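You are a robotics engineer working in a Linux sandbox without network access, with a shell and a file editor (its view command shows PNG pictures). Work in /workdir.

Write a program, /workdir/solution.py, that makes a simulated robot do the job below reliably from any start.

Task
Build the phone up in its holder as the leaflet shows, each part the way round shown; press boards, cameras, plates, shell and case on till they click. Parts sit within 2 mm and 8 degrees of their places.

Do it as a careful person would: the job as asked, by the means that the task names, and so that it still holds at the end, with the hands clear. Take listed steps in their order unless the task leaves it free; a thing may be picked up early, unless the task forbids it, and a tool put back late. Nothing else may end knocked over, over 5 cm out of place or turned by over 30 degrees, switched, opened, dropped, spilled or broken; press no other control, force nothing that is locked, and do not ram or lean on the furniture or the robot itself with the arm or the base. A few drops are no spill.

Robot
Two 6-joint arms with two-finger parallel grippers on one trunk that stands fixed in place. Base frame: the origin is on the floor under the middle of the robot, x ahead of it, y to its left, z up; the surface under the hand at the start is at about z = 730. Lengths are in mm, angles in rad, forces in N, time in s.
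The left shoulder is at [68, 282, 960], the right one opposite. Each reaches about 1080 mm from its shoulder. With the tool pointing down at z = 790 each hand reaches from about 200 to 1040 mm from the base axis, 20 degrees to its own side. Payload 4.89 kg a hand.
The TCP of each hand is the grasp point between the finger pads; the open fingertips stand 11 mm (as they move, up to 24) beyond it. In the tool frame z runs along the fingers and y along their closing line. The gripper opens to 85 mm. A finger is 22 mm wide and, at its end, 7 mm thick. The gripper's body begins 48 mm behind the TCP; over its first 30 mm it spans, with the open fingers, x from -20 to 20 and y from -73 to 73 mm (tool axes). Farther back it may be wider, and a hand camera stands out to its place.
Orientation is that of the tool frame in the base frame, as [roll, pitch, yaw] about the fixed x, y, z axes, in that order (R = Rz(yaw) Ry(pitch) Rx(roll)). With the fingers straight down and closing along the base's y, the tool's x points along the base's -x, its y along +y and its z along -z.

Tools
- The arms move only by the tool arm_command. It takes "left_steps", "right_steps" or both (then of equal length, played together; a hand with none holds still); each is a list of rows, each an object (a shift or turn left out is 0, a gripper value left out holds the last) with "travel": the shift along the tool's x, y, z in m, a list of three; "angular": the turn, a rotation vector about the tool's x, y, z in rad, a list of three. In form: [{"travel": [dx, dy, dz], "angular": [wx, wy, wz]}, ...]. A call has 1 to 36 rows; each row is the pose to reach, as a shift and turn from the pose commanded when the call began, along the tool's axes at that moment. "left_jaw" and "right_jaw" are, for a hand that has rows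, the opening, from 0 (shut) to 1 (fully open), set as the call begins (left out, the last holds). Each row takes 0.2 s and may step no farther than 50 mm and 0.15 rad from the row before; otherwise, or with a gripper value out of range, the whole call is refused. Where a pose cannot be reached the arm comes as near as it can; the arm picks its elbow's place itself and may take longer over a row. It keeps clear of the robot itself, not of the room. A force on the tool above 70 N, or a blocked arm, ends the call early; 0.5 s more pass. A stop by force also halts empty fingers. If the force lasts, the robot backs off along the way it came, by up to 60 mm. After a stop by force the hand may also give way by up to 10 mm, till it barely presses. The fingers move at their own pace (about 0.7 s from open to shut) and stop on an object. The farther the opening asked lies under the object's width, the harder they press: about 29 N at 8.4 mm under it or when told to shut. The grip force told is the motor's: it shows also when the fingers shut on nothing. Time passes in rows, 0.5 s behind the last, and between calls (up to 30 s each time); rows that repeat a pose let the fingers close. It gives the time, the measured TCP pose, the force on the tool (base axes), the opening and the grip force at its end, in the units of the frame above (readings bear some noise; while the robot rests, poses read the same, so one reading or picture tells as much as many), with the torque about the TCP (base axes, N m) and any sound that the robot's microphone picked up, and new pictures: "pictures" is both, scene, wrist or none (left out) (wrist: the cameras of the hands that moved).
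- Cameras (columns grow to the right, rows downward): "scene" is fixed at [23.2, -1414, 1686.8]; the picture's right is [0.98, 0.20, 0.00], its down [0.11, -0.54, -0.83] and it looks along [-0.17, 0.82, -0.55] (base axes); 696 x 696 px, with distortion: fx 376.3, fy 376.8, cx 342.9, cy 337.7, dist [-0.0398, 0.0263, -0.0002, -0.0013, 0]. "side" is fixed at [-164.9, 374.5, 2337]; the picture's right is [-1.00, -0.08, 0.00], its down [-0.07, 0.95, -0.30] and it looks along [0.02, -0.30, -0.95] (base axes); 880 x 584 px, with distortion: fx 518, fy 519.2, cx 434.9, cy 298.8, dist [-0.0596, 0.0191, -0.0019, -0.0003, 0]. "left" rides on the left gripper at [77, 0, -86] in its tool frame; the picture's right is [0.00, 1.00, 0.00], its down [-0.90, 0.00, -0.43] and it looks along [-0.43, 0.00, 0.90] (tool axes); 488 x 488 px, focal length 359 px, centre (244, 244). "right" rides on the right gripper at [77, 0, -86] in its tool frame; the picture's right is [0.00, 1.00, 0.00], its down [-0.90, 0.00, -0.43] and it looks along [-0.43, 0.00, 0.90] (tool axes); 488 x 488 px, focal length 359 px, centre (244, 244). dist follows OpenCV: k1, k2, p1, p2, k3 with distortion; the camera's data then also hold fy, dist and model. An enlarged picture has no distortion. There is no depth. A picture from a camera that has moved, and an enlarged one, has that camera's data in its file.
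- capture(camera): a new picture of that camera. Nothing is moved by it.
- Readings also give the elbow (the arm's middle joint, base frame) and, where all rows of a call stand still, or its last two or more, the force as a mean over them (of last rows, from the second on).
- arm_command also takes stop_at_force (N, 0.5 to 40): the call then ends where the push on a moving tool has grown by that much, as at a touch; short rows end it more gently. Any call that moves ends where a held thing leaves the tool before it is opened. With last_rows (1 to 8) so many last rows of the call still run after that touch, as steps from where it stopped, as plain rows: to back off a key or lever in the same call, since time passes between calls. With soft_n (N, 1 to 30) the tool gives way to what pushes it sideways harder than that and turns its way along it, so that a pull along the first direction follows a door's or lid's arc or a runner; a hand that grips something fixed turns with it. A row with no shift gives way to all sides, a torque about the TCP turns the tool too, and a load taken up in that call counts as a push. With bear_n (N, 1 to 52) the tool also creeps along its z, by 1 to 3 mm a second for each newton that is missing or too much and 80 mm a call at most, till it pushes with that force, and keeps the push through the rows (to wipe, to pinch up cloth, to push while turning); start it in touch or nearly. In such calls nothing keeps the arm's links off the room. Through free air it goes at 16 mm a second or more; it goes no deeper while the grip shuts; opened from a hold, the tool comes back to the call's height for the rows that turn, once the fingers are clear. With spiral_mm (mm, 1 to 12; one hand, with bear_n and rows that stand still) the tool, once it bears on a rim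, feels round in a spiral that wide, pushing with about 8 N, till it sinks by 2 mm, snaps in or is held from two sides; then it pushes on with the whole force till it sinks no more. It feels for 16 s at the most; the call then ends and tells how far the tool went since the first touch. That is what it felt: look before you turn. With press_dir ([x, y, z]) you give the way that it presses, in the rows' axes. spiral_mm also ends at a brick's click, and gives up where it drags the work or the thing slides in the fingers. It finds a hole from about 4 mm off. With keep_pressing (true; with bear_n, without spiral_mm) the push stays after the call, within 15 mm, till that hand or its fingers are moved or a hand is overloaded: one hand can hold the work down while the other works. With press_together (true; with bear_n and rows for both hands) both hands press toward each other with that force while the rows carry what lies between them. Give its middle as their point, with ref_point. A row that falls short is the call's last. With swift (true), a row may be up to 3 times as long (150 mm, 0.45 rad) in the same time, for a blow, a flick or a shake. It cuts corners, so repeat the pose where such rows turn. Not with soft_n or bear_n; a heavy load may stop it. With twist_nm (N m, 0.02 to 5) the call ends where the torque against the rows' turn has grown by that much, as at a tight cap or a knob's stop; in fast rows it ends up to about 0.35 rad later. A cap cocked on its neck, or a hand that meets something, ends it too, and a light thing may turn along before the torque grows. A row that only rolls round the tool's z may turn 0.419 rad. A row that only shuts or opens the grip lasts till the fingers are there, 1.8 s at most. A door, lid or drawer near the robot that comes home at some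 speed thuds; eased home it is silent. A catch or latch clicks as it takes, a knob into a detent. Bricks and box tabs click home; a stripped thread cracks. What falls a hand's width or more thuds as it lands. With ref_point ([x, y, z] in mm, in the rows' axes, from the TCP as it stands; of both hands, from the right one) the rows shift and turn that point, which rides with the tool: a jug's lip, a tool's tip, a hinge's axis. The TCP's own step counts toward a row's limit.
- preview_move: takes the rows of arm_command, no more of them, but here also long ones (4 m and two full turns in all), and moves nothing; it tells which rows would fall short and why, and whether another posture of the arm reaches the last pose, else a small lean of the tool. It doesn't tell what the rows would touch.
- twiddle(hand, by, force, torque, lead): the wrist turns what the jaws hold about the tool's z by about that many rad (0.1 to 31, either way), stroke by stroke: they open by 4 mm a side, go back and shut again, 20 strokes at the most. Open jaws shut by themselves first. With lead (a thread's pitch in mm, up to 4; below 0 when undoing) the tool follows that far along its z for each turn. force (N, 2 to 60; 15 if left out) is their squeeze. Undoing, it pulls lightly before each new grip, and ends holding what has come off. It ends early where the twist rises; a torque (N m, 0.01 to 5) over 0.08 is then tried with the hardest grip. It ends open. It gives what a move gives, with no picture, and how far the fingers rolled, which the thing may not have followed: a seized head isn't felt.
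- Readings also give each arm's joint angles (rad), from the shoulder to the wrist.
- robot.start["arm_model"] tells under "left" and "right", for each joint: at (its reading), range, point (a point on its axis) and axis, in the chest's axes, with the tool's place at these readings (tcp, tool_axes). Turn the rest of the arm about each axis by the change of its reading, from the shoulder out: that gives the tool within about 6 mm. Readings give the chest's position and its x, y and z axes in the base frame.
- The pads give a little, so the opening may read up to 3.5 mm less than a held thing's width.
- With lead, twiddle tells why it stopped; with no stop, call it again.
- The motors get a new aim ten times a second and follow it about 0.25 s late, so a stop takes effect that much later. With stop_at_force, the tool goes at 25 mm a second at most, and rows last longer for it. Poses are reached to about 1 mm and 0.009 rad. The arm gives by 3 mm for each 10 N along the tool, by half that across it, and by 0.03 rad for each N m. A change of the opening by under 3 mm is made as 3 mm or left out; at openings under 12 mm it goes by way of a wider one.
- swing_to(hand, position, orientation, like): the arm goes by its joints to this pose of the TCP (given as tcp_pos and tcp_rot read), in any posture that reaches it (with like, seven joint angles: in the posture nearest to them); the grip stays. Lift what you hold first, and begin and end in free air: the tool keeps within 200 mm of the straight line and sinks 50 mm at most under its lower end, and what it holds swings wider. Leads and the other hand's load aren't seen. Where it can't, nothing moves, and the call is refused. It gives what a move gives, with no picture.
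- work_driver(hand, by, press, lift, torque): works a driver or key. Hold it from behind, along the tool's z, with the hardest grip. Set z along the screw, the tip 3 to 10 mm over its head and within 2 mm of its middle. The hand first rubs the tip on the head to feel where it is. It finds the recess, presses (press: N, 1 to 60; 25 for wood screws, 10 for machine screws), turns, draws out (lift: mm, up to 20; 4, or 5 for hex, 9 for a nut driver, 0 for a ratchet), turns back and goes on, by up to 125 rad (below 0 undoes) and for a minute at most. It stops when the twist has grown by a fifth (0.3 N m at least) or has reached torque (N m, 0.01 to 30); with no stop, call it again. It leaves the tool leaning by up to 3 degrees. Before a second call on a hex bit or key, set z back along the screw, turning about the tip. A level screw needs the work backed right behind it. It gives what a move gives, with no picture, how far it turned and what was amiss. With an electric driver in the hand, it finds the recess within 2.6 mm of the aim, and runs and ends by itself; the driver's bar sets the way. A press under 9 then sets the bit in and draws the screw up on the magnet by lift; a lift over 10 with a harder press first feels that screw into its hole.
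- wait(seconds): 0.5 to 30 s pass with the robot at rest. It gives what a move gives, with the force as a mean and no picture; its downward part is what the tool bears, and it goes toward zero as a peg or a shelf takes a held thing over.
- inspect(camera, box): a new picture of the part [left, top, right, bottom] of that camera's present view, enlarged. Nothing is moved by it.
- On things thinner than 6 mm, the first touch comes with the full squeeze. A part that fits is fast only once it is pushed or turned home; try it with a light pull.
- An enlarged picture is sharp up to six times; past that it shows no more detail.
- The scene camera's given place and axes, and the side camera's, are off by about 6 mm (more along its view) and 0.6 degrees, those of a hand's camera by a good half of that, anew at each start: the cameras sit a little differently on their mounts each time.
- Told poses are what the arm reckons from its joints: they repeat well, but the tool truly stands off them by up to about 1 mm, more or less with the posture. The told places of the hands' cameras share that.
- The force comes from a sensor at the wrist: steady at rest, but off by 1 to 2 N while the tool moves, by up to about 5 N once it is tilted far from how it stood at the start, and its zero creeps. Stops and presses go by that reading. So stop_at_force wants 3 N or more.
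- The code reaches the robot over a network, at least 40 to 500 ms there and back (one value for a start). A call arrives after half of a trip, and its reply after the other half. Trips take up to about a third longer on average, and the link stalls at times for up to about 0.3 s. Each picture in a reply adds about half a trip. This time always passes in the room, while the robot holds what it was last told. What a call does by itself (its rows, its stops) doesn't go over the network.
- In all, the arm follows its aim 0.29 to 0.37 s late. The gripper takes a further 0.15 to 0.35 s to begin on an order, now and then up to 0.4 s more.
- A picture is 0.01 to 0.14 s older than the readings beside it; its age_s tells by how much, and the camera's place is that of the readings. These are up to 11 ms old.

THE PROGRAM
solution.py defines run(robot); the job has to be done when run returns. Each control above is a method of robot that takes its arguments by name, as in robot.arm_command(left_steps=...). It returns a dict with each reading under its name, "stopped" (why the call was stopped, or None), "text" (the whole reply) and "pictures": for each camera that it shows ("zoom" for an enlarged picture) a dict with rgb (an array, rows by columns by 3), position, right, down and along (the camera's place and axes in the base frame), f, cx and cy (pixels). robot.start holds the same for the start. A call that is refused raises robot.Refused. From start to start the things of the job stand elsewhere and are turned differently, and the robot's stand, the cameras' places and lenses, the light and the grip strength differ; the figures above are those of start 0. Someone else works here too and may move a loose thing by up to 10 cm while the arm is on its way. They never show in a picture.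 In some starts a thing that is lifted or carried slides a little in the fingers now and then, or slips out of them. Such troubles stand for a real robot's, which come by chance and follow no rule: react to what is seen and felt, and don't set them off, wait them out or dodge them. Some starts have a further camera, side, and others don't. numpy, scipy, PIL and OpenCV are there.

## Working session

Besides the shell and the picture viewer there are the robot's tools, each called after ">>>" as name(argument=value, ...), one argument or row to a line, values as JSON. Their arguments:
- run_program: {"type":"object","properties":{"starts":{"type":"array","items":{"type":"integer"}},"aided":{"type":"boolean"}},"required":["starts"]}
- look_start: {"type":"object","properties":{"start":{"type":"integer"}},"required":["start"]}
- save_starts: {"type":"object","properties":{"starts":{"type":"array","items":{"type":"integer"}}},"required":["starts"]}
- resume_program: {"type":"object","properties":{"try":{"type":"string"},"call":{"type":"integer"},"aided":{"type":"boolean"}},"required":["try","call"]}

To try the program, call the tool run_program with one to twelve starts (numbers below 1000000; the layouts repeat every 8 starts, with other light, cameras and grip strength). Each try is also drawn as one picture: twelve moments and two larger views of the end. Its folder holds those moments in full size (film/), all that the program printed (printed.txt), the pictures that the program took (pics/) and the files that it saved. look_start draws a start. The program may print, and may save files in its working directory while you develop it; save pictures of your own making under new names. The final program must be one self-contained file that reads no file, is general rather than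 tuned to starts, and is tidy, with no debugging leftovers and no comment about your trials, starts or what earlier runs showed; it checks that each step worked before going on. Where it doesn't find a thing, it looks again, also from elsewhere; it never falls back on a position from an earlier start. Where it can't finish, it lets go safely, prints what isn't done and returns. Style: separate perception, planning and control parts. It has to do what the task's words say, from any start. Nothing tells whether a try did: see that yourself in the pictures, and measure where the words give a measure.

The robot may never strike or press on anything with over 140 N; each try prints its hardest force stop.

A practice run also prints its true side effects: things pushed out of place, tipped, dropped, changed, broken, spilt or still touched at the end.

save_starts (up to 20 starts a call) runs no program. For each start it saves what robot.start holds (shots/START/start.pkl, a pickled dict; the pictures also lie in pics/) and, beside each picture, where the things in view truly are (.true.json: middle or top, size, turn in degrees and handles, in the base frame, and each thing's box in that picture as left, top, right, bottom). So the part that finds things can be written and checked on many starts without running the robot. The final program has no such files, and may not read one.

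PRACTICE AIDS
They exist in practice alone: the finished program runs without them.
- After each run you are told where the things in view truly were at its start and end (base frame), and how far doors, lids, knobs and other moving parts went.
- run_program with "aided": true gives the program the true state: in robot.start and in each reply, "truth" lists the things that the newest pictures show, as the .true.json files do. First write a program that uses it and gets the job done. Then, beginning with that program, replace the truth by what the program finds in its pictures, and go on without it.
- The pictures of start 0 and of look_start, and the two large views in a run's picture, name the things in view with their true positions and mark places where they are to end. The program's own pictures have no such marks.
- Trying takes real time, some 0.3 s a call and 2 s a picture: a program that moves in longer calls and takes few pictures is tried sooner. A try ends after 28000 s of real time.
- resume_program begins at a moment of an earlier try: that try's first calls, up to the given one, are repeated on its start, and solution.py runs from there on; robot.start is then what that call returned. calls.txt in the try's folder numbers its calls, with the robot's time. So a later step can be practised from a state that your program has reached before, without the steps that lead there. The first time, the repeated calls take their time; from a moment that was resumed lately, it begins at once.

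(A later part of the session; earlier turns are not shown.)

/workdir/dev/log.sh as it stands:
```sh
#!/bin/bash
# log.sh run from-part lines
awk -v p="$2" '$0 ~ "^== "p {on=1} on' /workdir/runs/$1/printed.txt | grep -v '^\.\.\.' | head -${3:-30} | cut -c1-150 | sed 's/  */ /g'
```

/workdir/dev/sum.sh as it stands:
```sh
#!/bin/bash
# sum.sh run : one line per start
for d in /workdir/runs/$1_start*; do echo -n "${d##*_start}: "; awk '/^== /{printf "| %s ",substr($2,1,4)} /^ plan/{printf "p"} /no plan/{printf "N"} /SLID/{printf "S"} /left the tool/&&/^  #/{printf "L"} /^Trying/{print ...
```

```bash
cd /workdir; dev/sum.sh 023 | cut -c1-420; grep -h "^bearings" runs/023_start*/printed.txt | sed 's/.*tray//; s/  */ /g' | paste - - ; grep -B1 "^Trying\|^Stopped" runs/023_start*/printed.txt | grep -v '^--' | sed 's/runs.023_start//; s/.printed.txt//; s/  */ /g' | cut -c1-140 | head -50
```

```text
32: | main p 1.8>0.5*| larg p 1.4>-0.1*| smal p 1.4>-0.3*| vibr p 0.1>0.1| earp p 0.1>-0.1| char pp!pp 1.6>-0.2*| loud p 0.5>0.5| batt p 0.1>-0.0| boar pp 1.4>-0.3*| ante p!pp!p 1.6>-0.2*| rear p 1.8>-0.1*| SIM p!p push -1.0| bump p 1.6>1.4 1.5>0.3* [630,81]
33: | main pp 1.9>0.1*| larg p 1.4>0.1*| smal p 1.1>-0.3*| vibr p 0.1>0.1| earp p -0.1>-0.1| char ppp 1.5>-0.3*| loud p 0.3>0.3| batt p 0.1>0.1| boar pp 1.2>0.2*| ante pp 1.4>-0.2*| rear p 2.0>1.9 1.7>0.5*| SIM pLL!!!!!!!!!
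   Stopped: the SIM carrier could not be fitted. Not done: SIM carrier, bumper case. [706,130]
34: | main pp 2.1>0.6*| larg p 1.6>-0.1*| smal p 1.4>-0.3*| vibr p 0.1>0.1| earp p 0.1>0.1| char p 1.6>-0.1*| loud p 0.3>0.2| batt p 0.2>0.2| boar p 1.4>-0.4*| ante p 1.4>-0.4*| rear p 1.8>1.0 1.9>0.6*| SIM pp push -0.6| bump p 1.5>1.4 1.4>0.2* [533,64]
35: | main p 1.6>0.6*| larg p 1.4>0.1*| smal p 1.1>-0.6*| vibr p -0.2>-0.2| earp p -0.2>-0.2| char pp 1.4>-0.3*| loud pp 0.3>0.3| batt p -0.1>-0.0| boar pp 1.2>-0.3*| ante p 1.3>-0.4*| rear p 1.6>1.4 1.6>0.3*| SIM pp push -1.2| bump p 1.4>0.6 1.2>0.2* [580,70]
36: | main p 1.8>0.8*| larg p 1.6>0.7*| smal p 1.6>-0.1*| vibr p 0.3>0.2| earp p!pp 0.2>0.2| char pp 1.9>-0.1*| loud pp 0.8>0.8| batt p 0.2>0.2| boar pSp 1.6>0.0*| ante pp 1.7>-0.1*| rear pLL!p 1.5>1.4 1.9>0.6*| SIM p!p!p!pL!p!p!p!p!p!
   Stopped: the SIM carrier could not be fitted. Not done: SIM carrier, bumper case. [705,88]
37: | main pp 1.9>0.2*| larg p 1.6>0.1*| smal p 1.6>-0.1*| vibr p 0.1>0.1| earp pp 0.3>0.3| char p 1.5>-0.2*| loud p 0.7>0.7| batt p -0.0>-0.0| boar pp 1.6>0.3*| ante p!pppp 1.6>-0.0*| rear p 1.7>0.9 1.7>0.2*| SIM p!p push -0.5| bump p 1.5>1.4 1.7>0.1* [649,82]
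38: | main p 1.6>-0.2*| larg p 1.6>0.1*| smal p 1.1>-0.5*| vibr p -0.1>-0.1| earp pL!ppppp -0.1>-0.2| char p 0.8>-0.8*| loud pp 0.2>0.2| batt p 0.1>0.0| boar p!pp 1.3>0.0*| ante p!pp 1.4>-0.5*| rear p 1.5>1.4 1.6>0.2*| SIM p push 14.5 push -0.0| bump p 1.6>1.5 1.5>0.1* [703,89]
39: | main p 1.9>0.7*| larg p 1.4>0.3*| smal p 1.2>-0.3*| vibr p 0.2>0.2| earp pp 0.1>0.1| char pp 1.4>-0.4*| loud p 0.6>0.6| batt p -0.1>-0.1| boar pp 1.3>-0.1*| ante p 1.6>-0.3*| rear pS 1.6>1.5 1.5>0.2*| SIM pp!p!p!p push -0.8| bump p 1.3>1.2 1.5>0.1* [619,77]
 [ -46.72 -197.27 -16.95] [-0. 0. -0.]	 [-45.95 197.59 -16.97] [ 0. 0. -0.1]
 [ -45.36 -197.64 -16.97] [-0. 0. 0.3]	 [-47.22 197.37 -16.96] [-0. -0. 0.1]
 [ -46.66 -197.48 -16.97] [ 0. -0. -0.]	 [-46.96 197.42 -16.95] [0. 0. 0.2]
 [ -47.29 -197.07 -16.97] [ 0. -0. -0.2]	 [-46.29 197.58 -16.96] [-0. 0. -0.1]
 [ -45.87 -197.65 -16.97] [ 0. -0. 0.1]	 [-45.29 197.74 -16.98] [-0. -0. -0.1]
 [ -46.18 -197.59 -16.97] [-0. -0. 0.1]	 [-46.74 197.37 -16.95] [ 0. -0. 0.1]
 [ -47.26 -197.49 -16.97] [-0. 0. -0.2]	 [-47.14 197.31 -16.96] [0. 0. 0.2]
 [ -46.9 -197.55 -16.97] [ 0. -0. -0.1]	 [-46.79 197.52 -16.96] [-0. -0. -0.]
32- #246 T: tcp-aim [ 0.25 -0.42 0.07] F [-0.4 0.9 0.7] open 18.9 
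32:Trying again: the charging board lies askew between the fingers.
32- #436 T: tcp-aim [-0.12 0.43 0.27] F [-0.2 0.6 1.1] open 18.2 
32:Trying again: the antenna plate lies askew between the fingers.
32- #471 T: tcp-aim [ 0.01 -0.32 0.77] F [-1. 0.7 1.7] open 18.2 
32:Trying again: the antenna plate lies askew between the fingers.
32- #552 T: tcp-aim [-0.23 -0.55 0.4 ] F [ 0.1 0.7 -0.3] open 14.7 
32:Trying again: the SIM carrier lies askew between the fingers.
33- #538 T: tcp-aim [0. 0. 0.] F [ 0.3 1.3 -1.1] open 16.4 stopped in row 11 (right hand): the held thing left the tool
33:Trying again: the right arm did not get where it was sent (stopped in row 11 (right hand): the held thing left the tool; the commanded po
33- #564 T: tcp-aim [-0.01 -0.18 0.18] F [-0.5 -0.1 0.1] open 84.8 
33:Trying again: the SIM carrier is not to be found.
33- #584 T: tcp-aim [-0.41 0.02 -0.42] F [ 0.8 0.5 -0.1] open 84.8 
33:Trying again: the SIM carrier is not to be found.
33- #604 T: tcp-aim [-0.31 -0.48 -0.22] F [ 0.6 0.6 -0.2] open 84.8 
33:Trying again: the SIM carrier is not to be found.
33- #624 T: tcp-aim [-0.31 -0.28 -0.72] F [0.5 0.3 0.3] open 84.8 
33:Trying again: the SIM carrier is not to be found.
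33- #644 T: tcp-aim [-0.81 0.02 -0.82] F [0.9 0.7 0.2] open 84.8 
33:Trying again: the SIM carrier is not to be found.
33- #664 T: tcp-aim [-0.51 0.22 -0.02] F [ 0.4 0. -0.1] open 84.8 
33:Trying again: the SIM carrier is not to be found.
33- #684 T: tcp-aim [-0.51 -0.28 -0.52] F [1. 0.6 0.2] open 84.8 
33:Trying again: the SIM carrier is not to be found.
33- #704 T: tcp-aim [-0.71 -0.38 -0.62] F [0.1 0.6 0.2] open 84.8 
33:Trying again: the SIM carrier is not to be found.
33- #704 T: tcp-aim [-0.71 -0.38 -0.62] F [0.1 0.6 0.2] open 84.8 
33:Stopped: the SIM carrier could not be fitted. Not done: SIM carrier, bumper case.
36- #192 T: tcp-aim [ 0.13 -0.45 -0.68] F [-0.2 0.1 -0.1] open 7.1 
36:Trying again: the earpiece is not seen between the fingers.
36- #519 T: tcp-aim [0. 0. 0.] F [-0.6 0.2 0.1] open 50.8 stopped in row 13 (right hand): the held thing left the tool
36:Trying again: the right arm did not get where it was sent (stopped in row 13 (right hand): the held thing left the tool; the commanded po
36- #572 T: tcp-aim [-0.02 -0.07 1.04] F [-0.9 -1. 0.3] open 16.7 
36:Trying again: the SIM carrier no longer lies where it was.
36- #594 T: tcp-aim [0.8 0.62 1.5 ] F [0.1 0. 3.6] open 7.8 
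36:Trying again: the fingers did not close on the SIM carrier.
36- #610 T: tcp-aim [1.06 0.34 1.68] F [-0.5 0.4 5.3] open 16.4 
36:Trying again: the fingers did not close on the SIM carrier.
36- #626 T: tcp-aim [ 0.59 -0.04 1.67] F [-0.4 0.3 6.1] open 17.1 
36:Trying again: the fingers did not close on the SIM carrier.
36- #642 T: tcp-aim [1.42 0.68 1.31] F [0.1 0.4 4.6] open 8.1 
36:Trying again: the fingers did not close on the SIM carrier.
36- #653 T: tcp-aim [ 0. -0.08 -0.02] F [-0.7 0.2 0.5] open 25.7 stopped in row 5 (right hand): the force on the tool changed
36:Trying again: the fingers met something beside the SIM carrier.
36- #669 T: tcp-aim [ 0.64 -0.04 1.4 ] F [0.7 0.1 1.9] open 7.1 
36:Trying again: the fingers did not close on the SIM carrier.
36- #685 T: tcp-aim [ 0.97 -0.23 1.78] F [0.4 0.2 5.2] open 16.4 
36:Trying again: the fingers did not close on the SIM carrier.
36- #700 T: tcp-aim [0.64 0.09 1.51] F [ 0.6 -0.1 5.3] open 6.8 
36:Trying again: the fingers did not close on the SIM carrier.
```

```bash
cd /workdir; dev/log.sh 023_start33 SIM 14; dev/log.sh 023_start36 SIM 40 | grep -v "^Trying"; grep -B1 " T: " runs/023_start*/printed.txt | grep gripped | sed 's/runs.023_start//; s/.printed.txt//; s/  */ /g'
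```

```text
== SIM carrier (call 520, cpu 73)
 #529 measure 0.71/0.71/0.73 [ 39.4 -241.6 -12.4] [-32.9 -3.8 14.3]
 plan 8.8 w 22.9 bite 2.7 slack 2.5 at [ 0. -7. 1.2] pick -76/45 -> [ 52. -250. -10.] -90/12
 #532 follow 0.74/0.70 [ 0.24 -0.08 0.08] [-0.8 -0.5 -0.2] open 28.0
 #536 gripped 0.72/0.74 [-0.02 -0.67 -0.24] [-1.7 0.2 0.1] open 23.2
 #538 stopped in row 11 (right hand): the held thing left the tool; the commanded pose is now the measured one
 #538 T: tcp-aim [0. 0. 0.] F [ 0.3 1.3 -1.1] open 16.4 stopped in row 11 (right hand): the held thing left the tool
Trying again: the right arm did not get where it was sent (stopped in row 11 (right hand): the held thing left the tool; the commanded pose is now the
 #544 measure 0.19/0.19/0.27 [ 46.1 -240.3 -18.7] [28.1 2.7 14.1]
 #564 T: tcp-aim [-0.01 -0.18 0.18] F [-0.5 -0.1 0.1] open 84.8 
Trying again: the SIM carrier is not to be found.
 #584 T: tcp-aim [-0.41 0.02 -0.42] F [ 0.8 0.5 -0.1] open 84.8 
Trying again: the SIM carrier is not to be found.
 #604 T: tcp-aim [-0.31 -0.48 -0.22] F [ 0.6 0.6 -0.2] open 84.8 
== SIM carrier (call 560, cpu 75)
 #569 measure 0.82/0.82/0.93 [ 41.7 -251.5 -11.7] [ -1. -28.2 5.2]
 plan 4.5 w 14.3 bite 4.3 slack 1.2 at [-2.1 0. -0.6] pick 5/16 -> [ 52. -250. -10.] -0/12
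 #572 follow 0.13/0.16 [ 0.05 1.93 -0.01] [0.6 0.1 1.9] open 16.7
 #572 T: tcp-aim [-0.02 -0.07 1.04] F [-0.9 -1. 0.3] open 16.7 
 #579 measure 0.25/0.25/0.24 [ 47.3 -250.1 -10.8] [29. -0.2 -0.2]
 #585 measure 0.80/0.80/0.91 [ 36.8 -212.5 -17.4] [-0. -0. 22.9]
 plan 7.9 w 14.3 bite 1.3 slack 1.7 at [-3.5 0. 0.5] pick 23/0 -> [ 52. -250. -10.] -0/0
 #588 follow 0.74/0.92 [-0.16 -0.33 0.02] [ 0.2 -0.2 0. ] open 18.0
 #594 T: tcp-aim [0.8 0.62 1.5 ] F [0.1 0. 3.6] open 7.8 
 #601 measure 0.79/0.79/0.91 [ 36.9 -212.4 -17.5] [-0. -0. 23.1]
 plan 8.1 w 22.9 bite 1.3 slack 1.7 at [ 0. -0. 0.5] pick -67/0 -> [ 52. -250. -10.] -90/0
 #604 follow 0.75/0.83 [-0.08 0.18 0.02] [ 0.1 -0.3 0.3] open 26.0
 #610 T: tcp-aim [1.06 0.34 1.68] F [-0.5 0.4 5.3] open 16.4 
 #617 measure 0.79/0.79/0.92 [ 37.5 -212.2 -17.2] [-0. -0. 23.]
 plan 9.9 w 22.9 bite 1.3 slack 1.7 at [ 0. -5.6 0.5] pick -67/0 -> [ 52. -250. -10.] -90/0
 #620 follow 0.67/0.87 [-0.13 0.05 0.04] [-1.9 -0.5 0.3] open 26.4
 #625 stopped in row 2 (right hand): the held thing left the tool; the commanded pose is now the measured one
 #626 T: tcp-aim [ 0.59 -0.04 1.67] F [-0.4 0.3 6.1] open 17.1 
 #633 measure 0.80/0.80/0.91 [ 37.4 -212.7 -17.4] [-0. -0. 21.9]
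 plan 9.9 w 14.3 bite 1.3 slack 1.7 at [-9.8 0. 0.5] pick 22/0 -> [ 52. -250. -10.] -0/0
 #636 follow 0.72/0.91 [-0.22 -0.13 0.03] [0.4 0.1 0.3] open 18.0
 #642 T: tcp-aim [1.42 0.68 1.31] F [0.1 0.4 4.6] open 8.1 
 #649 measure 0.80/0.80/0.90 [ 37.3 -212.5 -17.3] [-0. -0. 21.8]
 plan 10.9 w 22.9 bite 1.3 slack 1.7 at [0. 5.6 0.5] pick -68/0 -> [ 52. -250. -10.] -90/0
 #652 follow 0.74/0.84 [0.1 0.14 0.01] [ 0.2 0.7 -0.5] open 26.0
 #653 T: tcp-aim [ 0. -0.08 -0.02] F [-0.7 0.2 0.5] open 25.7 stopped in row 5 (right hand): the force on the tool changed
 #660 measure 0.79/0.79/0.90 [ 37.4 -212.5 -17.1] [-0. -0. 21.8]
 plan 11.8 w 14.3 bite 1.3 slack 1.7 at [-3.5 0. 0.5] pick 22/0 -> [ 52. -250. -10.] -0/0
 #663 follow 0.75/0.90 [-0.03 -0.05 0.03] [ 0.3 -0.1 0.3] open 17.7
 #669 T: tcp-aim [ 0.64 -0.04 1.4 ] F [0.7 0.1 1.9] open 7.1 
 #676 measure 0.79/0.79/0.93 [ 37.7 -212.5 -17.2] [-0. -0. 21.8]
 plan 13.2 w 22.9 bite 1.3 slack 1.7 at [ 0. -5.6 0.5] pick -68/0 -> [ 52. -250. -10.] -90/0
32- #246 gripped 0.67/0.62 [ 0.05 -0.36 0.88] [-7.9 -0.6 -0.5] open 18.9
32- #436 gripped 0.73/0.61 [-0. 0.14 0.88] [ 7.4 -0.6 0. ] open 18.2
32- #471 gripped 0.72/0.61 [ 0.62 -0.15 1. ] [-6.9 -1. -0.1] open 18.2
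32- #552 gripped 0.66/0.85 [ 0.41 -0.08 0.24] [-10.5 0.9 -0.3] open 14.7
36- #192 gripped 0.44/0.19 [ 0.3 -0.09 0.11] [-0.8 -1. 1.5] open 7.1
37- #422 gripped 0.73/0.63 [ 0.36 -0.15 1.02] [-7.7 -0.6 -0.3] open 18.4
37- #571 gripped 0.74/0.75 [0.63 0.14 0.4 ] [ 8.9 -0.4 0.9] open 14.5
38- #447 gripped 0.74/0.78 [ 0.49 -0.12 1.19] [-5.9 -2.9 -0.3] open 25.9
38- #515 gripped 0.75/0.71 [-0.16 -0.18 0.69] [-6.3 -0.5 0.1] open 18.4
39- #517 gripped 0.73/0.82 [ 0.9 -0.06 0.07] [-6.6 -0.3 -0.5] open 14.7
39- #531 gripped 0.66/0.86 [0.46 0.12 0.37] [ 7.7 -0.1 0.5] open 14.4
39- #545 gripped 0.72/0.81 [0.64 0.09 0.13] [ 7.3 -0.3 0.6] open 14.7
```

```bash
cd /workdir && wc -l dev/src/* dev/*.py
```

```text
    88 dev/src/00_geometry.py
   143 dev/src/10_models.py
   419 dev/src/20_perception.py
   181 dev/src/25_finding.py
   298 dev/src/30_planning.py
   148 dev/src/40_control.py
   353 dev/src/50_job.py
    17 dev/b0.py
    54 dev/b1.py
    32 dev/b2.py
    64 dev/base.py
    12 dev/build.py
    16 dev/e1.py
    28 dev/e2.py
    27 dev/e3.py
    23 dev/e4.py
    93 dev/hooks.py
    10 dev/lay.py
    49 dev/lib.py
    18 dev/mont.py
     7 dev/pics.py
    15 dev/pm.py
    11 dev/show.py
     7 dev/sub.py
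    10 dev/t_cal.py
    69 dev/t_dims.py
    15 dev/t_fit.py
    32 dev/t_hand.py
     9 dev/t_meas.py
    27 dev/t_mot.py
    26 dev/t_plan.py
    14 dev/t_search.py
    23 dev/t_surv.py
    17 dev/t_tmp.py
    22 dev/t_tray.py
    14 dev/t_v.py
    56 dev/vis.py
    34 dev/x1.py
    14 dev/x2.py
    22 dev/x3.py
    27 dev/x4.py
    33 dev/x5.py
    23 dev/x6.py
  2600 total
```

```bash
cd /workdir && cat dev/src/00_geometry* dev/src/10_models*
```

```text
"""Builds the phone up in its holder, in the order of the leaflet.

Parts of this file: geometry, models (what the things look like and where they belong),
perception (finding things in the hand cameras' pictures), planning (grasps that clear the
surroundings), control (arm moves) and the job. Lengths are in mm, angles in rad, forces in N.
"""
import copy
from collections import namedtuple
from dataclasses import dataclass

import cv2
import numpy as np
from scipy.ndimage import gaussian_filter1d
from scipy.optimize import least_squares
from scipy.spatial.transform import Rotation

# ======================================================================================
# Geometry
# ======================================================================================

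rad = np.radians
inv = np.linalg.inv
norm = np.linalg.norm
EX, EY, EZ = np.eye(3)


def pose(position=(0, 0, 0), rotation=None):
    T = np.eye(4)
    T[:3, 3] = position
    if rotation is not None:
        T[:3, :3] = rotation
    return T


def shift(x=0.0, y=0.0, z=0.0):
    return pose((x, y, z))


def turn(axis, angle):
    return pose(rotation=cv2.Rodrigues(np.asarray(axis, float) * angle)[0])


def twist(x):
    """The pose of a six-vector: shift, then rotation vector."""
    return pose(x[:3], cv2.Rodrigues(np.array(x[3:6], float))[0])


def untwist(T):
    return np.r_[T[:3, 3], Rotation.from_matrix(T[:3, :3]).as_rotvec()]


def apply(T, points):
    return np.asarray(points, float) @ T[:3, :3].T + T[:3, 3]


def unit(v):
    return v / np.maximum(norm(v, axis=-1, keepdims=True), 1e-12)


def placed(T, position):
    """T's orientation at another position."""
    return pose(position, T[:3, :3])


def heading(T):
    return np.arctan2(T[1, 0], T[0, 0])


def tilt(T):
    return np.arccos(np.clip(T[2, 2], -1, 1))


def angle_between(A, B):
    return np.arccos(np.clip((np.trace(A[:3, :3].T @ B[:3, :3]) - 1) / 2, -1, 1))


def levelled(T):
    """T turned the least way so that the axis nearest to the vertical is vertical."""
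    k = np.argmax(np.abs(T[2, :3]))
    up = T[:3, k] * np.sign(T[2, k])
    return placed(turn(unit(np.cross(up, EZ)), np.arccos(min(1.0, up[2]))) @ T, T[:3, 3])


def box_corners(low, high):
    return np.array([[x, y, z] for x in (low[0], high[0]) for y in (low[1], high[1])
                     for z in (low[2], high[2])], float)


# ======================================================================================
# Models
# ======================================================================================
# A thing's frame has its origin under its middle. For a phone part the right way round it is
# parallel to the chassis's frame: y towards the camera end, x away from the SIM slot, z up.

Prism = namedtuple('Prism', 'x y sx sy z0 z1 colour corner fillet traced', defaults=(0.0, 0.0, True))
Prism.__doc__ = 'An upright prism on a rounded rectangle; with z0 == z1, a mark on a face.'

BLACK, DARK, GREY, SILVER, WHITE = (48, 48, 48), (66, 66, 67), (125, 125, 125), (165, 160, 150), (200, 196, 186)
GREEN, BLUE, NAVY, RED = (42, 88, 58), (44, 70, 118), (64, 84, 128), (162, 52, 46)
ORANGE, COPPER, GOLD, YELLOW, PINK = (200, 116, 37), (180, 115, 50), (200, 157, 55), (195, 143, 32), (208, 88, 140)


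def mark(x, y, sx, sy, z, colour, corner=0.0):
    return Prism(x, y, sx, sy, z, z, colour, corner)


def disc(x, y, diameter, z0, z1, colour):
    return Prism(x, y, diameter, diameter, z0, z1, colour, diameter / 2)


def block(x, y, sx, sy, z0, z1, colour, inset=0.0):
    """A box whose sides lie in the shade, so that only the outline of its top shows well."""
    shaded = tuple(0.6 * c for c in colour)
    return [Prism(x, y, sx, sy, z0, z1, shaded, traced=False), mark(x, y, sx - inset, sy - inset, z1, colour)]


LOOKS = {
    'main board': [
        *block(0, 0, 34.2, 26.2, 0, 1.0, GREEN),
        *block(10.04, 4.53, 10.1, 11.1, 1.0, 2.2, BLACK),
        *block(10.29, -7.55, 10.5, 7.05, 1.0, 2.7, ORANGE),
        *block(-6.83, 0, 17.2, 22.9, 1.0, 2.7, SILVER)],
    'large camera': [
        Prism(0, 0, 13.5, 13.5, 0, 5.9, BLACK, fillet=0.4),
        disc(0, 0, 10.8, 5.9, 6.3, DARK),
        disc(0, 0, 8.75, 6.4, 6.4, (60, 60, 62)),
        disc(0, 0, 6.05, 6.9, 6.9, BLACK)],
    'small camera': [
        Prism(0, 0, 10.1, 10.1, 0, 5.6, GOLD, fillet=0.4),
        disc(0, 0, 7.55, 5.6, 6.0, BLACK)],
    'earpiece': [
        Prism(0, 0, 15.2, 7.2, 0, 5.35, RED, fillet=0.9),
        mark(0, 0, 11.27, 4.04, 5.35, DARK)],
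    'vibration motor': [
        Prism(0, 0, 13.5, 7.1, 0, 5.45, SILVER, fillet=0.8),
        mark(0, 0, 9.4, 4.9, 5.5, WHITE)],
    'vibration motor from afar': [Prism(0, 0, 13.5, 7.1, 0, 5.45, WHITE, fillet=0.8)],
    'charging board': [
        *block(0, 0, 22.1, 18.8, 0, 1.0, BLUE),
        *block(0, 6.05, 18.1, 4.04, 1.0, 3.0, BLACK),
        *block(0, -5.36, 8.8, 7.5, 1.0, 4.3, SILVER, 0.8)],
    'loudspeaker': [
        *block(0, 0, 24.8, 18.8, 0, 5.4, BLACK, 0.4),
        mark(0, 0, 18.1, 12.1, 5.7, SILVER),
        mark(0, 0, 15.06, 9.03, 5.7, DARK, 2)],
    'battery': [
        Prism(0, 0, 50.55, 62.65, 0, 6, SILVER, fillet=1.0),
        mark(0, 24.96, 46, 8, 6, ORANGE)],
    'board shield': block(0, 0, 34.1, 26.1, 0, 1.0, SILVER) + [
        disc(5.515 * i, 5.02 * j, 1.95, 1.0, 1.0, BLACK) for i in (-2, -1, 0, 1, 2) for j in (-1.5, -0.5, 0.5, 1.5)],
    'antenna plate': block(0, 0, 49, 18.8, 0, 1.0, WHITE) + [
        mark(s * x, s * y, sx, sy, 1.0, COPPER) for s in (1, -1)
        for x, y, sx, sy in ((21.1, 0, 1.4, 12), (16.55, -6, 9.1, 1.4), (12, -1.5, 1.4, 9), (8, 3, 8, 1.4))],
    'rear shell': [
        Prism(0, 0, 57.2, 128.4, 0, 5.6, NAVY, 8, 0.8),
        mark(18.48, 47.65, 14.9, 29.84, 5.6, BLACK, 6)],
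    'SIM carrier': [
        *block(0, 0, 22.9, 14.3, 0, 1.8, DARK),
        mark(-10.4, 0, 2.1, 14.3, 1.8, SILVER),
        mark(2.04, 0, 12.14, 8.95, 1.8, PINK)],
    'bumper case': [
        Prism(0, 0, 61, 132.2, 0, 10.6, YELLOW, 10, 0.8),
        mark(18.3, 47.1, 16, 30.5, 10.6, BLACK)],
    'chassis': [
        Prism(0, 0, 57.2, 128.4, 3.0, 3.0, GREY, 8, traced=False),
        mark(18.66, 54.29, 2.4, 7.0, 2.9, GOLD),
        mark(18.66, 40.35, 2.2, 6.0, 2.9, GOLD),
        mark(18.66, 29.61, 6.0, 2.0, 2.9, GOLD),
        mark(0.0, 57.61, 8.0, 2.0, 2.9, GOLD),
        mark(-14.04, 20.07, 10.0, 4.0, 2.9, GOLD),
        mark(12.04, -50.88, 7.0, 3.0, 2.9, GOLD),
        mark(-13.04, -50.88, 12.0, 3.0, 2.9, GOLD),
        mark(0.0, -11.04, 40.0, 50.0, 3.0, BLACK, 2),
        Prism(-7.1, 38.94, 34.8, 26.8, 5.5, 5.5, DARK, traced=False),
        mark(4.0, 38.94, 3.15, 14.15, 5.5, GOLD)],
    'chassis from afar': [
        mark(0, 0, 57.2, 128.4, 5, GREY, 8),
        mark(0.0, -11.04, 40.0, 50.0, 3.0, BLACK, 2),
        mark(-7.1, 38.94, 36, 28, 5.5, DARK)],
    'tray': [mark(0, 0, 265, 165, 0, DARK)],
}


@dataclass(frozen=True)
class Part:
    name: str
    side: str           # the arm that handles it, and the tray that it comes on
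    stand: tuple        # its pedestal, in the tray's frame
    seat: tuple         # its place, in the chassis's frame
    height: float       # of its highest point
    guide: float        # how far the walls around that place rise above it
    ways: int           # how many headings look the same
    thumb: tuple        # where the shut fingers press on it: x and y from its middle, and their pitch
    clicks: bool
    tumbles: bool = False   # stout enough to rest on a side


PARTS = [
    Part('main board', 'left', (-2.5, -2.5), (-7.1, 38.94, 5.45), 2.7, 4.2, 1, (0, 0, 0), True),
    Part('large camera', 'left', (-92.5, -2.5), (18.66, 54.29, 3), 6.95, 3.0, 4, (5, 1, 0), True, True),
    Part('small camera', 'left', (-2.5, -57.5), (18.66, 40.35, 3), 6.65, 3.0, 4, (5, -2.5, 0), True, True),
    Part('vibration motor', 'left', (-92.5, -57.5), (18.66, 29.6, 3), 5.45, 3.0, 2, (5, -4, 0), False, True),
    Part('earpiece', 'left', (87.5, 57.5), (0, 57.6, 3), 5.35, 3.0, 2, (-4, 4, 0), False, True),
    Part('charging board', 'left', (87.5, -57.5), (-13.04, -50.88, 3), 4.35, 4.4, 1, (0, -1, -25), True),
    Part('loudspeaker', 'left', (-92.5, 57.5), (12.04, -50.88, 3), 5.35, 3.0, 2, (-4, 0, 0), False),
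    Part('battery', 'right', (97.5, 32.5), (0, -7.7, 3), 6.0, 3.0, 1, (0, 0, 0), False),
    Part('board shield', 'left', (87.5, -2.5), (-7.1, 38.94, 9.1), 1.0, 1.0, 2, (0, 0, 0), True),
    Part('antenna plate', 'left', (-2.5, 57.5), (0, -50.88, 9.1), 1.0, 1.0, 2, (0, 0, 0), True),
    Part('rear shell', 'right', (-92.5, -2.5), (0, 0, 6.0), 5.6, 1.0, 1, (0, 0, 0), True),
    Part('SIM carrier', 'right', (97.5, -52.5), (-17.1, 38.94, 2.55), 1.8, 0.0, 1, (0, 0, 0), False),
    Part('bumper case', 'right', (2.5, -2.5), (0, 0, 2.7), 10.6, 1.0, 1, (0, 0, 0), True),
]

SIM = PARTS[-2]

# Heights in the chassis's frame.
MAT, TRAY, PEDESTAL, FLOOR, RIBS, SAFE = -20.0, -17.0, -10.0, 3.0, 6.2, 26.0
PEDESTAL_SHARE = 0.75

WIDEST, PAD_HALF_WIDTH, PAD_THICKNESS = 85.0, 11.0, 7.0
WALL, SLOT_ENTRY = -28.6, 14.7    # the wall with the SIM slot; how far the carrier sticks out when it is let go
ABOVE_SLOT = box_corners((WALL, -64, 4.6), (-WALL, 64, 11.6))

# What stands in the fingers' way at the holder: x from, to, y from, to, top.
HOLDER_BLOCKS = [(-24, 24, -70, 70, 0), (-25, 25, -95, 95, -14)] + [
    (*x, *y, 2.1) for x in ((-34, -15), (15, 34)) for y in ((-70, -50), (50, 70))]
CHASSIS_BLOCKS = [(-28.6, 28.6, -64.3, 64.3, 7.4)] + [
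    (*x, *y, 10.1) for x in ((-25.5, -20), (6, 11.3)) for y in ((24.5, 30), (47, 53.5))] + [
    (*sorted((s * x0, s * x1)), *y, 10.1) for s in (1, -1) for x0, x1, y in (
        (24.7, 25.8, (-56, -46)), (15, 22, (-41.4, -40.3)), (15, 22, (-61.5, -60.4)))]
```

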